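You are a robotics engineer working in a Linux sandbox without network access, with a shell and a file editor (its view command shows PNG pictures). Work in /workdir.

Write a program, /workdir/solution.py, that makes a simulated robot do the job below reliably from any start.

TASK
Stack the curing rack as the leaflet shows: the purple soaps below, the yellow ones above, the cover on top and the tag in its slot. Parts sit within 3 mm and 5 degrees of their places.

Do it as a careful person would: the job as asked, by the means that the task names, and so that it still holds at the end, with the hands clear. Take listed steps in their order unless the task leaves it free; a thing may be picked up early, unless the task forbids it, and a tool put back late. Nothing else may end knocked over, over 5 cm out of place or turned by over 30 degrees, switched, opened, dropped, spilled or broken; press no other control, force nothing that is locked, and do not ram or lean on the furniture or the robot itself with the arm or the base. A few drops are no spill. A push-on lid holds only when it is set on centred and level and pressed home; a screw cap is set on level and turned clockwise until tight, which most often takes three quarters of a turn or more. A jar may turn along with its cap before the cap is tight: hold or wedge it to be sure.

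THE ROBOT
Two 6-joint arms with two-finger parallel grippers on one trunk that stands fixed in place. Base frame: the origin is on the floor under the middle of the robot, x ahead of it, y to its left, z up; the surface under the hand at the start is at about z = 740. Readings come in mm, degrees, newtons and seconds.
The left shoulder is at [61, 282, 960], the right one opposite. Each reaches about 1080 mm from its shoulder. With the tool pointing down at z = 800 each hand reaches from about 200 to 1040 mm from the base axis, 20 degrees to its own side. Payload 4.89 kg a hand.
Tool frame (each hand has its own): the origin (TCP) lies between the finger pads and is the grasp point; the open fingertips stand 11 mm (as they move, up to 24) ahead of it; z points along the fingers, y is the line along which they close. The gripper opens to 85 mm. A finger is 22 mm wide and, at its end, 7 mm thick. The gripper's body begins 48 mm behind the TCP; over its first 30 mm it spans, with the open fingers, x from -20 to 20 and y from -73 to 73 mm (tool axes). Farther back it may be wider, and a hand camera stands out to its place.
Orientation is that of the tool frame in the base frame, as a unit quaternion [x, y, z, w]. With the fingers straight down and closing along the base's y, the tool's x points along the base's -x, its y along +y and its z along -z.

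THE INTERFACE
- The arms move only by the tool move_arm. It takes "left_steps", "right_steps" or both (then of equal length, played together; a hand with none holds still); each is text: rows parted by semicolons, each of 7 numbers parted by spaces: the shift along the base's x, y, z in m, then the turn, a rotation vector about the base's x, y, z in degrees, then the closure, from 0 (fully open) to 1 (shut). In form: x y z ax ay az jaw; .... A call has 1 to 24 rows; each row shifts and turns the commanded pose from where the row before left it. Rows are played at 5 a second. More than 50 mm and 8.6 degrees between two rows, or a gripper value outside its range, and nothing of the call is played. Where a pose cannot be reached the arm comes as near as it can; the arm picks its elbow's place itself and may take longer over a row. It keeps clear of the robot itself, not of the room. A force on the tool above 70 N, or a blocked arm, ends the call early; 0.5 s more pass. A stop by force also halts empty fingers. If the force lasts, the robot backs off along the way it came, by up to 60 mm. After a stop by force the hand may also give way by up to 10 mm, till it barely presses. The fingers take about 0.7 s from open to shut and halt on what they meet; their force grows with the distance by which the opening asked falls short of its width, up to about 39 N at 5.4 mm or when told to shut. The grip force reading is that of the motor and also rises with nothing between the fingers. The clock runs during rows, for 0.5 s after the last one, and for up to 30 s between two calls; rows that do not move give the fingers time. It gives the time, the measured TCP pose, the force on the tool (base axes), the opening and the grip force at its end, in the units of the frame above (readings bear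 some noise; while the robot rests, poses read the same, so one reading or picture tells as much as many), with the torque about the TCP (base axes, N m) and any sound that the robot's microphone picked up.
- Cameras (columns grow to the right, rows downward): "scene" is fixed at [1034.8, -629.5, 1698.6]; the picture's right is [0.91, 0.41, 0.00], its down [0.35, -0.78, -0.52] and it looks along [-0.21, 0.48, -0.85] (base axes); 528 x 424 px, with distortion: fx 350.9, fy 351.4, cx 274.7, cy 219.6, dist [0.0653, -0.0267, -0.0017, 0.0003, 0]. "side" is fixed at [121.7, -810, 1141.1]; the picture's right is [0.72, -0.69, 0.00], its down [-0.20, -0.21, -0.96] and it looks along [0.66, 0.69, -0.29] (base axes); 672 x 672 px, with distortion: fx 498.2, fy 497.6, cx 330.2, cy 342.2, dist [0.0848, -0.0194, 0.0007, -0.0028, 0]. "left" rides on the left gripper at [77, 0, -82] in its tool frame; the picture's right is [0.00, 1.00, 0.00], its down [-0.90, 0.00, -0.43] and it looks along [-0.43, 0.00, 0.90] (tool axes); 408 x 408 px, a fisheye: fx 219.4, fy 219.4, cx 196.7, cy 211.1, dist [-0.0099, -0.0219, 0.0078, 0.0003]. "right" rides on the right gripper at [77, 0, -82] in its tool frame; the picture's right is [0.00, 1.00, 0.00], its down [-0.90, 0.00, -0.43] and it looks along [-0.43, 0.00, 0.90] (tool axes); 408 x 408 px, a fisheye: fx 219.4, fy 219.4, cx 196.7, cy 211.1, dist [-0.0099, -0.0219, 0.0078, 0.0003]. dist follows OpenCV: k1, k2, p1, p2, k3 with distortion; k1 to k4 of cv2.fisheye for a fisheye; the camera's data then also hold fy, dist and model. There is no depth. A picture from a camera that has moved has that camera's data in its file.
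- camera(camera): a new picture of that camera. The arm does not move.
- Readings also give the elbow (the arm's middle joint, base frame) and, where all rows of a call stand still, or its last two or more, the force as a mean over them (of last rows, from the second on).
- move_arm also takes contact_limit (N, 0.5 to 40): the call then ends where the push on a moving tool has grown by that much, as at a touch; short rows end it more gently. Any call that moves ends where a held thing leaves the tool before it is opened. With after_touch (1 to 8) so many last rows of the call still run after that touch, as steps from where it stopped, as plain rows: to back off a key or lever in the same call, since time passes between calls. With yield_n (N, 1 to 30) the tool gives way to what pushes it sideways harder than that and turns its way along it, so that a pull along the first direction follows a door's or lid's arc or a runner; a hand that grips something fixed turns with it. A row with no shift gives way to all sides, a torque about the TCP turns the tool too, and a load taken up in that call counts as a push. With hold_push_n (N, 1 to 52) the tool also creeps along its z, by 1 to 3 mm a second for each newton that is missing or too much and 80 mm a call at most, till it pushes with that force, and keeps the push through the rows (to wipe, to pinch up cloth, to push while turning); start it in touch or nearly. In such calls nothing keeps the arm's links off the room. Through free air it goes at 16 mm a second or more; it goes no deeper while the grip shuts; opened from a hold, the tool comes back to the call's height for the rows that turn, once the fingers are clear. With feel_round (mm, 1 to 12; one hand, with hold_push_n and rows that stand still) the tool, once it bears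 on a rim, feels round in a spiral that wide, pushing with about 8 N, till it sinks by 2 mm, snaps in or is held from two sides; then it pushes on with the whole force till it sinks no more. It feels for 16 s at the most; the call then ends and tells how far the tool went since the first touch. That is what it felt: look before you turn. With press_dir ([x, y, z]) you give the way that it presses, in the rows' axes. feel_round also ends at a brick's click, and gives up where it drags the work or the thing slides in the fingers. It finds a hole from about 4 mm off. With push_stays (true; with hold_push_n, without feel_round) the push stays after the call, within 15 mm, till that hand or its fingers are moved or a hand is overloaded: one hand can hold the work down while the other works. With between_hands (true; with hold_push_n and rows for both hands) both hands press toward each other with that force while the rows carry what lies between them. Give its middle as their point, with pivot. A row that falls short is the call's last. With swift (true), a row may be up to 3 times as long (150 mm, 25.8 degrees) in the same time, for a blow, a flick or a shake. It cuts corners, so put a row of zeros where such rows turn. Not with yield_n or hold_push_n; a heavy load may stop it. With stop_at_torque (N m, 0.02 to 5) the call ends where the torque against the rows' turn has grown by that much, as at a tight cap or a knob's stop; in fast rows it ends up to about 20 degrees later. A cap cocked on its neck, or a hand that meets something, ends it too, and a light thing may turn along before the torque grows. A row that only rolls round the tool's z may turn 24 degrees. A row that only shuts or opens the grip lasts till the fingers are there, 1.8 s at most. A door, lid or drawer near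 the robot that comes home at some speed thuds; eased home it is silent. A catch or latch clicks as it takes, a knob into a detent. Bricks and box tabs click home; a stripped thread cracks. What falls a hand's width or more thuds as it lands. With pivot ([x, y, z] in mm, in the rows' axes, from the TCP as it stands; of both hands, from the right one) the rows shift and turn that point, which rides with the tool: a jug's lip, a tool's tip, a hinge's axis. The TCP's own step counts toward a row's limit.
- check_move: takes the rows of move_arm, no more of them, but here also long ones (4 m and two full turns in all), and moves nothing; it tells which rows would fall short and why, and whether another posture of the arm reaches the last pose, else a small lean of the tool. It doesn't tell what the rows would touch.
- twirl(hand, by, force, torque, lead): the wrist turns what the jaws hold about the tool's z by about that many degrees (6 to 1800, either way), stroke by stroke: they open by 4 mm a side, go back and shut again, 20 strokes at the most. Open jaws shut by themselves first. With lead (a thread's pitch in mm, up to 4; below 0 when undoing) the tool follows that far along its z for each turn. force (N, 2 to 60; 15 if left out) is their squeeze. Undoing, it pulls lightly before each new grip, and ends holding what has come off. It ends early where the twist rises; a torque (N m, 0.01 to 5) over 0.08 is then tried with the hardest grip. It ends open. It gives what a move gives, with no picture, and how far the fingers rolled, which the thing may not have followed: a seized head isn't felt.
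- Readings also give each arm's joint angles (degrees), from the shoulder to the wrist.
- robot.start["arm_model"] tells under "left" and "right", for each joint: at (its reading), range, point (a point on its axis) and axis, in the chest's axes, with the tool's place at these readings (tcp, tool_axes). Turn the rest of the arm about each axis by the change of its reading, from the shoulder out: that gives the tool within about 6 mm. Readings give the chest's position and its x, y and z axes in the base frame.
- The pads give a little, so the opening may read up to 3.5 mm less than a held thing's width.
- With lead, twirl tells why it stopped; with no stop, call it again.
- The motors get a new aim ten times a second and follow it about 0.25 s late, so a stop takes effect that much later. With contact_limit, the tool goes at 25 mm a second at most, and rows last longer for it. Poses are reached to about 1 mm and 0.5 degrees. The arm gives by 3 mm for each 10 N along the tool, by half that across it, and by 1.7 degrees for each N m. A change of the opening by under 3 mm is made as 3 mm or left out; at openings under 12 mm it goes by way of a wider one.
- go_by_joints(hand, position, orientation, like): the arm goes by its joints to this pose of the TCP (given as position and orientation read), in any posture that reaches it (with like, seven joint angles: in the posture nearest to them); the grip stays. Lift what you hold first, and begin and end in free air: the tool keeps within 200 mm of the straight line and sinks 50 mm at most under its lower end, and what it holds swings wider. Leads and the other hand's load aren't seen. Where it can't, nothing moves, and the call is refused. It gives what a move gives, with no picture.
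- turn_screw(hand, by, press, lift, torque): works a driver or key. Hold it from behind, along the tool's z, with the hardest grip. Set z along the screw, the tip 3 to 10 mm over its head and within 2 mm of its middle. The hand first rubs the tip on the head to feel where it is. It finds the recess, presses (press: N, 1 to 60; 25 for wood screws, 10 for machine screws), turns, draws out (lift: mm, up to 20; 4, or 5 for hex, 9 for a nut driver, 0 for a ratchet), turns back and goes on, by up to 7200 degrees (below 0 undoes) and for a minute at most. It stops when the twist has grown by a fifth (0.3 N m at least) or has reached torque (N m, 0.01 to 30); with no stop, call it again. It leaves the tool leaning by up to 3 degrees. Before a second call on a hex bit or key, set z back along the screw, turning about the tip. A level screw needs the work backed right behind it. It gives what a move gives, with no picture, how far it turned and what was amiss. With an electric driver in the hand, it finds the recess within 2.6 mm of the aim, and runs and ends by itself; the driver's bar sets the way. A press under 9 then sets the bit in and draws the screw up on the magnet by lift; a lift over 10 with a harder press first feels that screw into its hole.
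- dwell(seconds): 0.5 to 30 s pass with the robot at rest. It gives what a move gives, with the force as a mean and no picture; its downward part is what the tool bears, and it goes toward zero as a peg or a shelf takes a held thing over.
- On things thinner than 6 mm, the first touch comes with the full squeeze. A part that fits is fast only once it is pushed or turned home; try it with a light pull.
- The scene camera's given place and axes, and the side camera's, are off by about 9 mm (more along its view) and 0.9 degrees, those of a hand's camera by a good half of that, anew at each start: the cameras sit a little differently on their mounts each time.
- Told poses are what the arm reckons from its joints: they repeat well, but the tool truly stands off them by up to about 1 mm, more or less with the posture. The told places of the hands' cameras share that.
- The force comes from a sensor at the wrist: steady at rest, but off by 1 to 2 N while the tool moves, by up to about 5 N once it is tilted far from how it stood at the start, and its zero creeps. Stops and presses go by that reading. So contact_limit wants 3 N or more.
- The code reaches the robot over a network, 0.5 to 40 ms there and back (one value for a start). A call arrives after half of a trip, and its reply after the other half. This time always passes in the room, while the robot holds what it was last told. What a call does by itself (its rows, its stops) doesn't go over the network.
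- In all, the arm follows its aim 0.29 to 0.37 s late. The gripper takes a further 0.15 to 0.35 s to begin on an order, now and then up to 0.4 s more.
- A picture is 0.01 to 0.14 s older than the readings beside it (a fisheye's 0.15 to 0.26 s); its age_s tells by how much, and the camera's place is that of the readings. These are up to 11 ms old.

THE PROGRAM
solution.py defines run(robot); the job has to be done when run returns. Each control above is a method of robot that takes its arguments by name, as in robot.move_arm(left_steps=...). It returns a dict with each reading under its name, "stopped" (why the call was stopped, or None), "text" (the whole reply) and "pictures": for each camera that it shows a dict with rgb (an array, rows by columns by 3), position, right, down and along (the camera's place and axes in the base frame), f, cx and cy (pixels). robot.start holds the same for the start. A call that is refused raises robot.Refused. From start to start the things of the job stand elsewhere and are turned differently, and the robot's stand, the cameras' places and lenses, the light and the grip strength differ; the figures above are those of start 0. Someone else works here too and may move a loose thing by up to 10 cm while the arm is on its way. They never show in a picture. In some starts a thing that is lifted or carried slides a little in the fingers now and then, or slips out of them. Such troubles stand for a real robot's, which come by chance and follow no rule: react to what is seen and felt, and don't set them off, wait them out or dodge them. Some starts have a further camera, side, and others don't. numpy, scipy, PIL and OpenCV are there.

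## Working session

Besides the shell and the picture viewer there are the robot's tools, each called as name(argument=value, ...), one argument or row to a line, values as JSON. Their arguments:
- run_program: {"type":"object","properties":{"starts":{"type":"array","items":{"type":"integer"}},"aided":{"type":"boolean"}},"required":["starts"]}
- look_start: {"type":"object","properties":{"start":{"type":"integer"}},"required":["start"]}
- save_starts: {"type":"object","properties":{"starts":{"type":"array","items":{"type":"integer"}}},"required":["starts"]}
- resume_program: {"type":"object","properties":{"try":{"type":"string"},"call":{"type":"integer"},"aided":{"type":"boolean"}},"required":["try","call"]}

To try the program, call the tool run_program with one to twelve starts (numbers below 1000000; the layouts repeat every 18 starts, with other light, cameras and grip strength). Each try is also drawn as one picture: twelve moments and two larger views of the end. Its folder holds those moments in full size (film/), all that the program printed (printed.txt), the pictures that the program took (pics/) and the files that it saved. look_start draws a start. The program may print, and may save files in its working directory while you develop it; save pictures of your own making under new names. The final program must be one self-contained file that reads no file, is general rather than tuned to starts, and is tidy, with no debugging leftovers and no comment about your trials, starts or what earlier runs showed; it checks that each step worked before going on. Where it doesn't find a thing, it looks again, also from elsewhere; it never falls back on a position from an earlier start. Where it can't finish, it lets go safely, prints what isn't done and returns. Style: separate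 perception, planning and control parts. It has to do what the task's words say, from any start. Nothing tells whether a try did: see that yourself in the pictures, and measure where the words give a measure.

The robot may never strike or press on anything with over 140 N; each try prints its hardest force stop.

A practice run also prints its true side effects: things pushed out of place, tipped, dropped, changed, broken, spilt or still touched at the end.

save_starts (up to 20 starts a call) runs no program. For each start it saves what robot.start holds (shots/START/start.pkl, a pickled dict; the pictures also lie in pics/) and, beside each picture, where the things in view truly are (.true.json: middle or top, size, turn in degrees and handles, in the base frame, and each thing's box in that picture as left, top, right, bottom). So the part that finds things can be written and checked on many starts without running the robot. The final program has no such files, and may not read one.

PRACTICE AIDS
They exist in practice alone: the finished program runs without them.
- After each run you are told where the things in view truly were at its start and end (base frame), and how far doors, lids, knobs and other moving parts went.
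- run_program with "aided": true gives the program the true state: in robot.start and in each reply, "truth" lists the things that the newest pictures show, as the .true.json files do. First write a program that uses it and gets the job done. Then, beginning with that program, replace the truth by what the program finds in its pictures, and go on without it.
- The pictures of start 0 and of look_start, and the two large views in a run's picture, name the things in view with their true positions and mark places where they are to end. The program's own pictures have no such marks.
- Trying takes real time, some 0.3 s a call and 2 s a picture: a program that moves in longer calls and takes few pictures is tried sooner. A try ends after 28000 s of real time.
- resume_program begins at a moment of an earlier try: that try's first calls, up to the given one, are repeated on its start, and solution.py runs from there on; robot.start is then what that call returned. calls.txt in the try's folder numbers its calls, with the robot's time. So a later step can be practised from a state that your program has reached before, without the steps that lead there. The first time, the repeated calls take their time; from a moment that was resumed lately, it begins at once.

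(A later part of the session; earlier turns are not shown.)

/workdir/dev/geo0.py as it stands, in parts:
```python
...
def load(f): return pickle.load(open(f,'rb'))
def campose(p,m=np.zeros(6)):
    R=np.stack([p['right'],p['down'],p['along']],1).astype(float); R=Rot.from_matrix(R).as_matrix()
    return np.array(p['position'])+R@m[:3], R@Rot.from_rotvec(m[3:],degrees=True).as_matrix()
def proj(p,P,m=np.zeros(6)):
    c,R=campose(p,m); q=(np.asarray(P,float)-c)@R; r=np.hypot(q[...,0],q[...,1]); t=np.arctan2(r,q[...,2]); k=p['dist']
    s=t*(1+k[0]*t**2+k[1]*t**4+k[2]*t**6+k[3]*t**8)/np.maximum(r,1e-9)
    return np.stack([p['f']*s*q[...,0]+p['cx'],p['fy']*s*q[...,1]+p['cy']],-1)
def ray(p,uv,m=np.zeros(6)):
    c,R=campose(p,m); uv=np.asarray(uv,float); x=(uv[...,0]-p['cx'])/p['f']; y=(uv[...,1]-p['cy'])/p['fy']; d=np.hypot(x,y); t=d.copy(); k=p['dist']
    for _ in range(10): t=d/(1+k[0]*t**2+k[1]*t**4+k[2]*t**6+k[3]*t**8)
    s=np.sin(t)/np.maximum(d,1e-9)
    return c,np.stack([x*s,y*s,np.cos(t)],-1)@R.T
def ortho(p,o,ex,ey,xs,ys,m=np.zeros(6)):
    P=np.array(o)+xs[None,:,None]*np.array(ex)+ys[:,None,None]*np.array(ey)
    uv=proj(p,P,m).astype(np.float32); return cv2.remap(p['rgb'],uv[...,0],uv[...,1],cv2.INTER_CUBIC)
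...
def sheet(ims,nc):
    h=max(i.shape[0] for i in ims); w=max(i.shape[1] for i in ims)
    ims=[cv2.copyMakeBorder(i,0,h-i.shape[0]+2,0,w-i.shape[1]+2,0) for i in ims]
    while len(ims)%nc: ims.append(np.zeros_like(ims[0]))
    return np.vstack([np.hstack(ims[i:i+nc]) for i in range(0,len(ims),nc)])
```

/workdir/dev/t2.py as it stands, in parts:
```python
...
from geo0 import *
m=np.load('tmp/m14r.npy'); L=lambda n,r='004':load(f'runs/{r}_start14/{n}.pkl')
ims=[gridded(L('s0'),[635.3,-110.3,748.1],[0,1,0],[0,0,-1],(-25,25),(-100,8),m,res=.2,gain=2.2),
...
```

View /workdir/tmp/a.png

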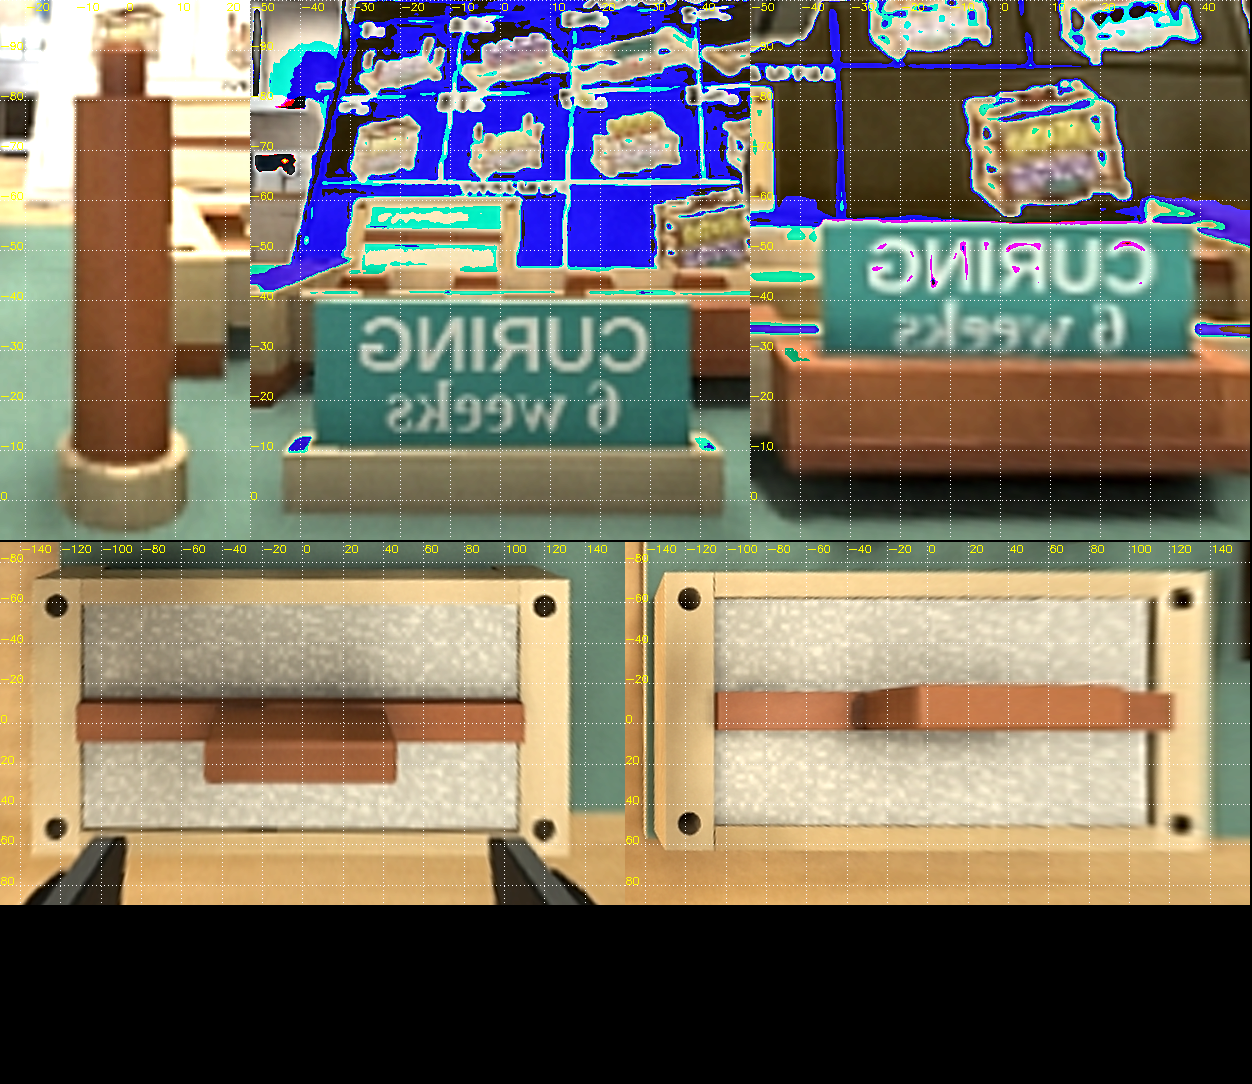

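```bash
mkdir -p /workdir/src && cd /workdir && cat > src/00_head.py <<'EOF'
"""Stacks the soap curing rack: tag, purple soaps, posts, tray, yellow soaps, posts, cover.

The file has five parts: geometry, models, perception, planning and control.
Lengths are in mm and angles in degrees; poses are 4 x 4 matrices in the robot's base frame.
"""
import itertools
from collections import namedtuple

import cv2
import numpy as np
from scipy.optimize import least_squares
from scipy.spatial.transform import Rotation

HANDS = ("left", "right")
X, Y, Z = np.eye(3)


class Trouble(Exception):
    """A step did not work."""


EOF
cat > src/10_geometry.py <<'EOF'
# ======================================================================================
# Geometry
# ======================================================================================

def turn(vector):
    """The rotation matrix of a rotation vector in degrees."""
    return cv2.Rodrigues(np.radians(np.asarray(vector, float)))[0]


def turn_of(rotation):
    """The rotation vector, in degrees, of a rotation matrix."""
    return Rotation.from_matrix(rotation).as_rotvec(degrees=True)


def frame(position=(0, 0, 0), rotation=np.eye(3)):
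    pose = np.eye(4)
    pose[:3, :3], pose[:3, 3] = rotation, position
    return pose


def inverse(pose):
    return frame(-pose[:3, :3].T @ pose[:3, 3], pose[:3, :3].T)


def apply(pose, points):
    return np.asarray(points, float) @ pose[:3, :3].T + pose[:3, 3]


def moved(pose, shift=(0, 0, 0), spin=(0, 0, 0)):
    """The pose shifted, and turned about its own origin, along the base's axes."""
    return frame(pose[:3, 3] + shift, turn(spin) @ pose[:3, :3])


def difference(pose, goal):
    """The shift and the turn that take a pose to a goal."""
    return goal[:3, 3] - pose[:3, 3], turn_of(goal[:3, :3] @ pose[:3, :3].T)


def between(start, end, share):
    shift, spin = difference(start, end)
    return moved(start, share * shift, share * spin)


def norm(vector):
    return np.linalg.norm(vector, axis=-1)


def unit(vector):
    vector = np.asarray(vector, float)
    return vector / np.maximum(norm(vector), 1e-12)[..., None]


def heading(vector):
    return np.degrees(np.arctan2(vector[1], vector[0]))


def tool_axes(closing, pointing):
    """The orientation of a tool that closes along one direction and points along another."""
    return np.column_stack([np.cross(closing, pointing), closing, pointing])


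class Boxes:
    """Oriented boxes: their middles (n, 3), axes (n, 3, 3) and half sizes (n, 3)."""

    def __init__(self, middle, axes, half):
        self.middle, self.axes, self.half = middle, axes, half

    @classmethod
    def spanning(cls, spans):
        """Axis-aligned boxes from rows of x0, x1, y0, y1, z0, z1."""
        spans = np.array(spans, float).reshape(-1, 3, 2)
        return cls(spans.mean(2), np.tile(np.eye(3), (len(spans), 1, 1)), np.ptp(spans, axis=2) / 2)

    @classmethod
    def bar(cls, start, end, across, half_across, half_other):
        """One box from a point to another; `across` is square to that line."""
        start, end = np.asarray(start, float), np.asarray(end, float)
        axes = tool_axes(np.asarray(across, float), unit(end - start))
        return cls((start + end)[None] / 2, axes[None],
                   np.array([[half_other, half_across, norm(end - start) / 2]]))

    @classmethod
    def join(cls, many):
        many = list(many) or [cls.spanning([])]
        return cls(*(np.concatenate([getattr(b, key) for b in many]) for key in ("middle", "axes", "half")))

    def __getitem__(self, which):
        return Boxes(self.middle[which], self.axes[which], self.half[which])

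    def at(self, pose):
        return Boxes(apply(pose, self.middle), pose[:3, :3] @ self.axes, self.half)

    def grown(self, by):
        return Boxes(self.middle, self.axes, self.half + by)

    def corners(self):
        signs = np.array(list(itertools.product((-1, 1), repeat=3)))
        local = signs * self.half[:, None]
        return (self.middle[:, None] + np.einsum("nij,nkj->nki", self.axes, local)).reshape(-1, 3)

    def gap(self, other, enough=40.0):
        """The least separation from other boxes, up to `enough`; below zero where they overlap."""
        reach, other_reach = (np.einsum("nij,nj->ni", np.abs(b.axes), b.half) for b in (self, other))
        apart = np.abs(self.middle[:, None] - other.middle) - reach[:, None] - other_reach
        i, j = np.nonzero(apart.max(2) < enough)
        if not len(i):
            return enough
        a, b = self.axes[i].transpose(0, 2, 1), other.axes[j].transpose(0, 2, 1)
        crossed = np.cross(a[:, :, None], b[:, None]).reshape(-1, 9, 3)
        ways = np.concatenate([a, b, unit(crossed) * (norm(crossed) > 1e-3)[..., None]], 1)
        spans = sum((np.abs(ways @ axes.transpose(0, 2, 1)) * half[:, None]).sum(2)
                    for axes, half in ((a, self.half[i]), (b, other.half[j])))
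        gaps = np.abs(ways @ (other.middle[j] - self.middle[i])[..., None])[..., 0] - spans
        return min(enough, np.where(spans > 0, gaps, -np.inf).max(1).min())

    def cast(self, origin, rays, round_):
        """Distance, box and normal of the first hit of each ray; `round_` boxes are rods along z."""
        depth, which, normal = np.full(len(rays), np.inf), np.full(len(rays), -1), np.zeros((len(rays), 3))
        offset = self.middle - origin
        along = rays @ offset.T
        radius = norm(self.half)
        r, b = np.nonzero(((offset ** 2).sum(1) - along ** 2 < radius ** 2) & (along > -radius))
        if not len(r):
            return depth, which, normal
        start = -np.einsum("nji,nj->ni", self.axes, offset)[b]
        way = np.einsum("nji,nj->ni", self.axes[b], rays[r])
        way[np.abs(way) < 1e-9] = 1e-9
        centre, extent = -start / way, self.half[b] / np.abs(way)
        rod = round_[b]
        flat = (way[rod, :2] ** 2).sum(1)
        nearest = -(start[rod, :2] * way[rod, :2]).sum(1) / flat
        inside = self.half[b][rod, 0] ** 2 - ((start[rod, :2] + nearest[:, None] * way[rod, :2]) ** 2).sum(1)
        centre[rod, :2] = nearest[:, None]
        extent[rod, :2] = np.where(inside > 0, np.sqrt(np.abs(inside) / flat), -1.0)[:, None]
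        enter, face = (centre - extent).max(1), (centre - extent).argmax(1)
        hits = np.nonzero((enter < (centre + extent).min(1)) & (enter > 0))[0]
        hits = hits[np.argsort(-enter[hits])]
        local = -np.eye(3)[face[hits]] * np.sign(way[hits])
        side = rod[hits] & (face[hits] < 2)
        local[side] = unit((start[hits] + enter[hits, None] * way[hits])[side] * (1, 1, 0))
        depth[r[hits]], which[r[hits]] = enter[hits], b[hits]
        normal[r[hits]] = np.einsum("nij,nj->ni", self.axes[b[hits]], local)
        return depth, which, normal


EOF
cat > dev/dims.py <<'EOF'
# offline: fit the dimensions of the parts to calibrated pictures
import sys; sys.path.insert(0,'dev')
exec(open('src/00_head.py').read()); exec(open('src/10_geometry.py').read())
import geo0 as g
m=np.load('tmp/m14r.npy'); L=lambda n,r='004':g.load(f'runs/{r}_start14/{n}.pkl')
def base(d):
    S=[]
    for s in(-1,1):
        S+=[(-d['bx'],d['bx'],s*d['by0'],s*d['by1'],d['foot'],34),(-d['bx'],d['bx'],s*d['by0'],s*d['by1'],0,d['foot']),
            (s*d['wx0'],s*d['wx1'],-d['by0'],d['by0'],d['rz0'],d['wz']),(s*d['lx'],s*d['wx0'],-d['by0'],d['by0'],d['rz0'],d['lz'])]
        S+=[(s*d['kx'],s*d['wx0'],k*d['pitch']-d['ky'],k*d['pitch']+d['ky'],d['lz'],d['kz']) for k in range(-2,3)]
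        S+=[(-d['sx1'],-d['sx0'],s*d['sy0'],s*d['sy1'],d['sz0'],d['sz'])]
    S+=[(-d['sx2'],-d['sx1'],-d['sy1'],d['sy1'],d['sz0'],d['sz']),(-d['sx0'],-d['wx1'],-d['sy1'],d['sy1'],d['sz0'],d['sz'])]
    return S
def cover(d):
    S=[]
    for s in(-1,1):
        S+=[(-d['bx'],d['bx'],s*d['by0'],s*d['by1'],0,d['h']),(s*d['wx0'],d['wx1']*s,-d['by0'],d['by0'],d['rz0'],d['wz'])]
    S+=[(-d['wx0'],d['wx0'],-d['by0'],d['by0'],d['cz']-1,d['cz']),(-d['sx'],d['sx'],-d['sy'],d['sy'],d['sz0'],d['sz']),(-d['hx'],d['hx'],-d['hy'],d['hy'],d['sz'],d['hz'])]
    return S
def samples(S,idx=None):
    S=np.sort(np.array(S,float).reshape(-1,3,2),2)
    if idx is None:
        idx=[]
        for i,b in enumerate(S):
            for a in range(3):
                n=max(1,int((b[a,1]-b[a,0]-2)/3))
                for u in(0,1):
                    for v in (0,1):
                        for t in (np.arange(n)+.7)/(n+.4):
                            f=np.zeros(3); f[a]=t; f[(a+1)%3]=u; f[(a+2)%3]=v; idx.append([i,a,*f])
        idx=np.array(idx)
    b=S[idx[:,0].astype(int)]
    return b[...,0]+idx[:,2:]*(b[...,1]-b[...,0]),np.eye(3)[idx[:,1].astype(int)],idx
def run(fn,d,T0,V,out,reach=(3,3,2,2,1.5,1.5)):
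    keys=list(d); x0=np.r_[[d[k] for k in keys],np.zeros(4+4*len(V))]; x=x0.copy(); n=len(keys)
    def unpack(x,i): 
        e=x[n:n+4]+x[n+4+4*i:n+8+4*i]; return dict(zip(keys,x)),moved(T0,e[:3],(0,0,e[3]/2))
    idx=samples(fn(d))[2]
    for rc in reach:
        obs=[];ims=[]
        for i,p in enumerate(V):
            dd,T=unpack(x,i); S=fn(dd); P,Tn,_=samples(S,idx); P=apply(T,P); Tn=Tn@T[:3,:3].T; B=Boxes.spanning(S).at(T); c,_=g.campose(p,m); rd=np.zeros(len(S),bool)
            uv=g.proj(p,P,m); t=unit(g.proj(p,P+Tn*.1,m)-uv); nn=t[:,::-1]*[1,-1]
            ok=B.cast(c,unit(P-c),rd)[0]>norm(P-c)-.3
            a=B.cast(c,g.ray(p,uv+nn*.7,m)[1],rd); b=B.cast(c,g.ray(p,uv-nn*.7,m)[1],rd)
            ok&=((a[2]*b[2]).sum(1)<.9)|(np.abs(np.nan_to_num(a[0],posinf=1e4)-np.nan_to_num(b[0],posinf=1e4))>4)|((a[1]!=b[1])&(fn is cover))
            ok&=(norm(uv-[197,211])<215)&(uv.min(1)>4)&(uv.max(1)<403)
            s=np.arange(-4,4.01,.25); q=(uv[:,None]+s[:,None]*nn[:,None]).astype(np.float32)
            im=cv2.GaussianBlur(p['rgb'].astype(np.float32),(0,0),.6); pr=cv2.remap(im,q[...,0],q[...,1],cv2.INTER_CUBIC)
            ok&=~((uv[:,1]>225)&(pr.max(2).min(1)<30))
            G=norm(pr[:,4:]-pr[:,:-4]); sc=s[2:-2]; pk=np.zeros_like(G); pk[:,1:-1]=(G[:,1:-1]>=G[:,2:])&(G[:,1:-1]>G[:,:-2])
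            k=(G*pk*(np.abs(sc)<=rc)*np.exp(-(sc/rc)**2)).argmax(1); r=np.arange(len(k)); ok&=(k>0)&(G[r,k]>5); k=np.clip(k,1,len(sc)-2)
            off=sc[k]+.25*.5*(G[r,k-1]-G[r,k+1])/np.minimum(G[r,k-1]+G[r,k+1]-2*G[r,k],-1e-6)
            obs.append((ok,uv[ok]+nn[ok]*off[ok,None],nn[ok]))
            o=cv2.resize(np.clip(p['rgb'][...,::-1]*1.5,0,255).astype(np.uint8),None,fx=2,fy=2,interpolation=cv2.INTER_CUBIC)
            for u,e in zip(uv[ok],off[ok]): o[int(u[1]*2+1),int(u[0]*2+1)]=(255,0,0) if abs(e)<.6 else (0,0,255)
            ims.append(o[100:650])
        def f(x):
            R=[]
            for i,(ok,q,nn) in enumerate(obs):
                dd,T=unpack(x,i); R.append(((g.proj(V[i],apply(T,samples(fn(dd),idx[ok])[0]),m)-q)*nn).sum(1))
            return np.concatenate(R+[(x-x0)[:n+4]*.1,x[n+4:]*1.])
        r=least_squares(f,x,loss='soft_l1',f_scale=.3,max_nfev=15); x=r.x
    print({k:round(float(v),2) for k,v in zip(keys,x)},np.round(unpack(np.r_[x[:n+4],np.zeros(4)],0)[1][:3,3],2),x[n+3]/2,np.median(np.abs(r.fun)))
    print(np.round(x[n+4:].reshape(-1,4),2).tolist())
    cv2.imwrite(out,g.sheet(ims[-2:],2))
if __name__=='__main__':
    d=dict(bx=67,by0=106,by1=130,foot=10,wx0=43,wx1=51,rz0=12,wz=30,lx=26,lz=22,kx=26,pitch=48,ky=9,kz=28,sx0=58.5,sx1=63,sx2=69,sy0=38,sy1=45,sz0=12,sz=30)
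    run(base,d,frame((761.96,-16.2,748.1)),[L(f'cal{i}') for i in range(10)]+[L('p3','006'),L('b0'),L('b1')],'tmp/a.png')
    d=dict(bx=67,by0=106,by1=130,h=24,wx0=55,wx1=67,rz0=10,wz=24,cz=22,sx=9,sy=106,sz0=24,sz=27,hx=8,hy=40,hz=46)
    run(cover,d,frame((864,-311,748.1)),[L('cov0','003'),L('cov1','003'),L('c2'),L('c0'),L('c1')],'tmp/b.png',reach=(4,4,4,3,3,2,2,1.5))
EOF
time python3 dev/dims.py; python3 -c "
import cv2,numpy as np
cv2.imwrite('tmp/a.png',np.vstack([cv2.imread('tmp/a.png'),cv2.imread('tmp/b.png')]))"
```

```text
{'bx': 67.21, 'by0': 106.68, 'by1': 130.67, 'foot': 9.87, 'wx0': 43.68, 'wx1': 51.8, 'rz0': 10.07, 'wz': 30.91, 'lx': 26.26, 'lz': 21.12, 'kx': 26.22, 'pitch': 48.56, 'ky': 9.65, 'kz': 30.15, 'sx0': 57.88, 'sx1': 62.98, 'sx2': 69.07, 'sy0': 38.43, 'sy1': 45.03, 'sz0': 9.78, 'sz': 29.95} [762.25 -15.99 747.16] -0.05697634471079042 0.1994658410925465
[[0.24, -0.01, -0.49, 0.04], [-0.32, -0.75, -0.71, -0.02], [-0.11, 0.41, 0.09, -0.08], [-0.34, 0.28, 0.34, -0.13], [-0.38, -0.16, 0.03, -0.07], [0.52, 0.23, -0.12, 0.05], [0.13, -0.23, -0.13, -0.08], [-0.18, -0.64, -0.16, 0.07], [0.62, -0.05, -0.3, 0.06], [-0.58, -1.4, 0.39, -0.02], [0.44, 0.61, -0.03, 0.42], [0.47, 0.1, 0.56, -0.06], [-0.14, 0.34, 1.09, -0.02]]
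{'bx': 66.66, 'by0': 106.68, 'by1': 129.84, 'h': 25.03, 'wx0': 54.08, 'wx1': 66.82, 'rz0': 10.74, 'wz': 24.82, 'cz': 24.57, 'sx': 9.51, 'sy': 107.1, 'sz0': 25.72, 'sz': 26.02, 'hx': 8.94, 'hy': 39.09, 'hz': 50.05} [ 863.84 -311.44  747.17] -0.06509777500954284 0.22105906402860936
[[0.1, -0.78, -0.51, 0.1], [0.17, 0.05, 0.26, -0.03], [-0.39, 0.0, 1.17, -0.07], [0.41, 0.07, -0.08, 0.01], [-0.45, 0.17, -0.19, -0.0]]
real	0m14.390s
user	0m21.632s
sys	0m0.300s
```

View /workdir/tmp/a.png

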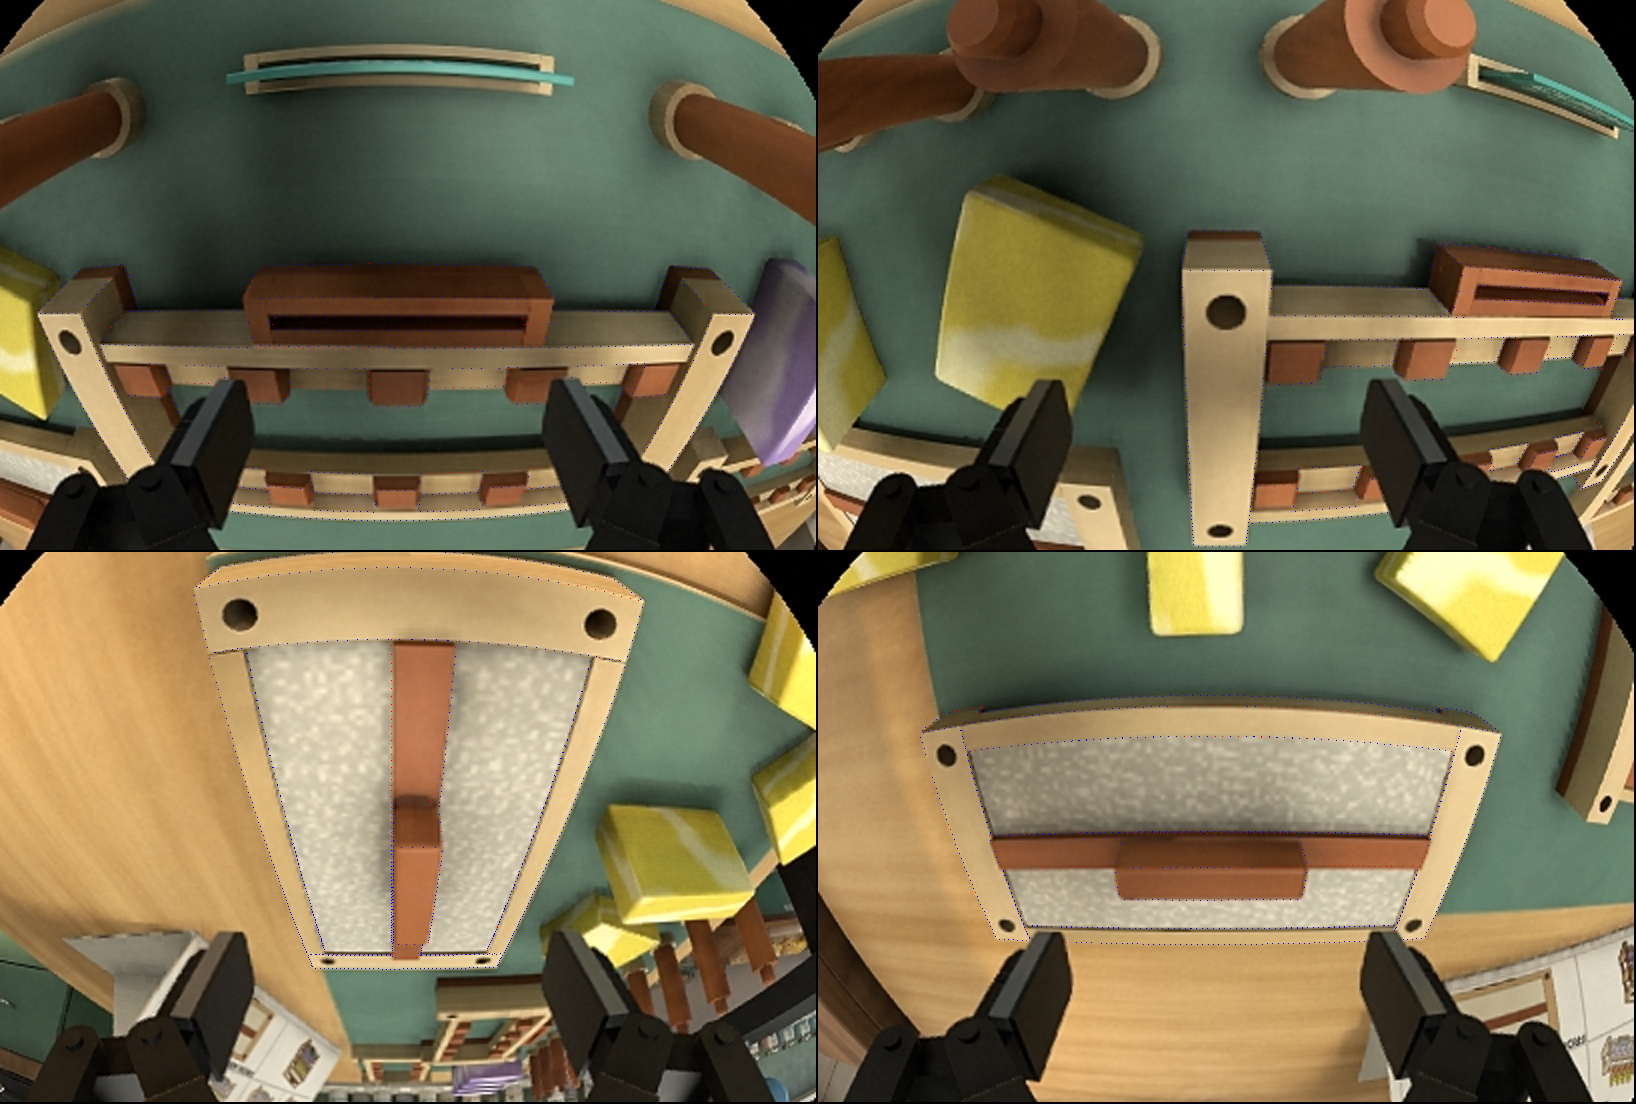

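```bash
cd /workdir
cat > dev/t3.py <<'EOF'
import sys,json; sys.path.insert(0,'dev')
from geo0 import *
tiles=[]
for s in range(18):
    d=load(f'shots/{s}/start.pkl'); T=json.load(open(f'shots/{s}/pics/000_scene.true.json'))['things']
    b=[t for t in T if 'base' in t['name']][0]; p=[t for t in T if 'post' in t['name']][0]; a=np.radians(p['yaw']+90)
    for c,yr in(('left',(-50,430)),('right',(-430,50))):
        im=ortho(d['pictures'][c],[*b['centre'][:2],760],[-np.sin(a),np.cos(a),0],[np.cos(a),np.sin(a),0],np.arange(*yr,1.5),np.arange(-170,170,1.5)).astype(np.float32)
        im=cv2.GaussianBlur(im,(0,0),.8); ok=im.max(2)>35; L=np.log(im+4); u=(L[...,0]-L[...,1])[ok]; v=(L[...,2]-L[...,1])[ok]
        H=np.histogram2d(v,u,bins=(110,90),range=((-1.4,.8),(-.9,.9)))[0]; t=cv2.applyColorMap(np.clip(np.log1p(H)*36,0,255).astype(np.uint8),cv2.COLORMAP_INFERNO)
        t=cv2.resize(t,None,fx=1.9,fy=1.9); t[133,::3]=255; t[::3,85]=255; cv2.putText(t,f'{s}{c[0]}',(2,12),0,.45,(255,255,255)); tiles.append(t)
        g=(u<-.15)&(v>-.4); print(s,c[0],np.round([np.median(u[g]),np.median(v[g])],2),int(np.median(im[...,1][ok][g])),end='; ')
cv2.imwrite('tmp/a.png',sheet(tiles,9))
EOF
python3 dev/t3.py
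```

```text
0 l [-0.22 -0.07] 115; 0 r [-0.22 -0.08] 116; 1 l [-0.2  -0.15] 122; 1 r [-0.22 -0.15] 109; 2 l [-0.24 -0.04] 118; 2 r [-0.22 -0.02] 160; 3 l [-0.26 -0.08] 109; 3 r [-0.19 -0.14] 159; 4 l [-0.22 -0.08] 111; 4 r [-0.21 -0.08] 141; 5 l [-0.27 -0.08] 93; 5 r [-0.23 -0.08] 111; 6 l [-0.22 -0.1 ] 102; 6 r [-0.25 -0.11] 129; 7 l [-0.23 -0.07] 114; 7 r [-0.24 -0.1 ] 115; 8 l [-0.21 -0.13] 122; 8 r [-0.22 -0.14] 140; 9 l [-0.23 -0.07] 111; 9 r [-0.21 -0.11] 139; 10 l [-0.22 -0.13] 85; 10 r [-0.18 -0.18] 129; 11 l [-0.3  -0.07] 121; 11 r [-0.23 -0.11] 134; 12 l [-0.27 -0.02] 111; 12 r [-0.26 -0.02] 132; 13 l [-0.18 -0.12] 85; 13 r [-0.17 -0.17] 93; 14 l [-0.22 -0.13] 119; 14 r [-0.2  -0.17] 88; 15 l [-0.24 -0.1 ] 125; 15 r [-0.22 -0.12] 106; 16 l [-0.2  -0.09] 122; 16 r [-0.18 -0.09] 138; 17 l [-0.27 -0.13] 120; 17 r [-0.18 -0.16] 138; 
```

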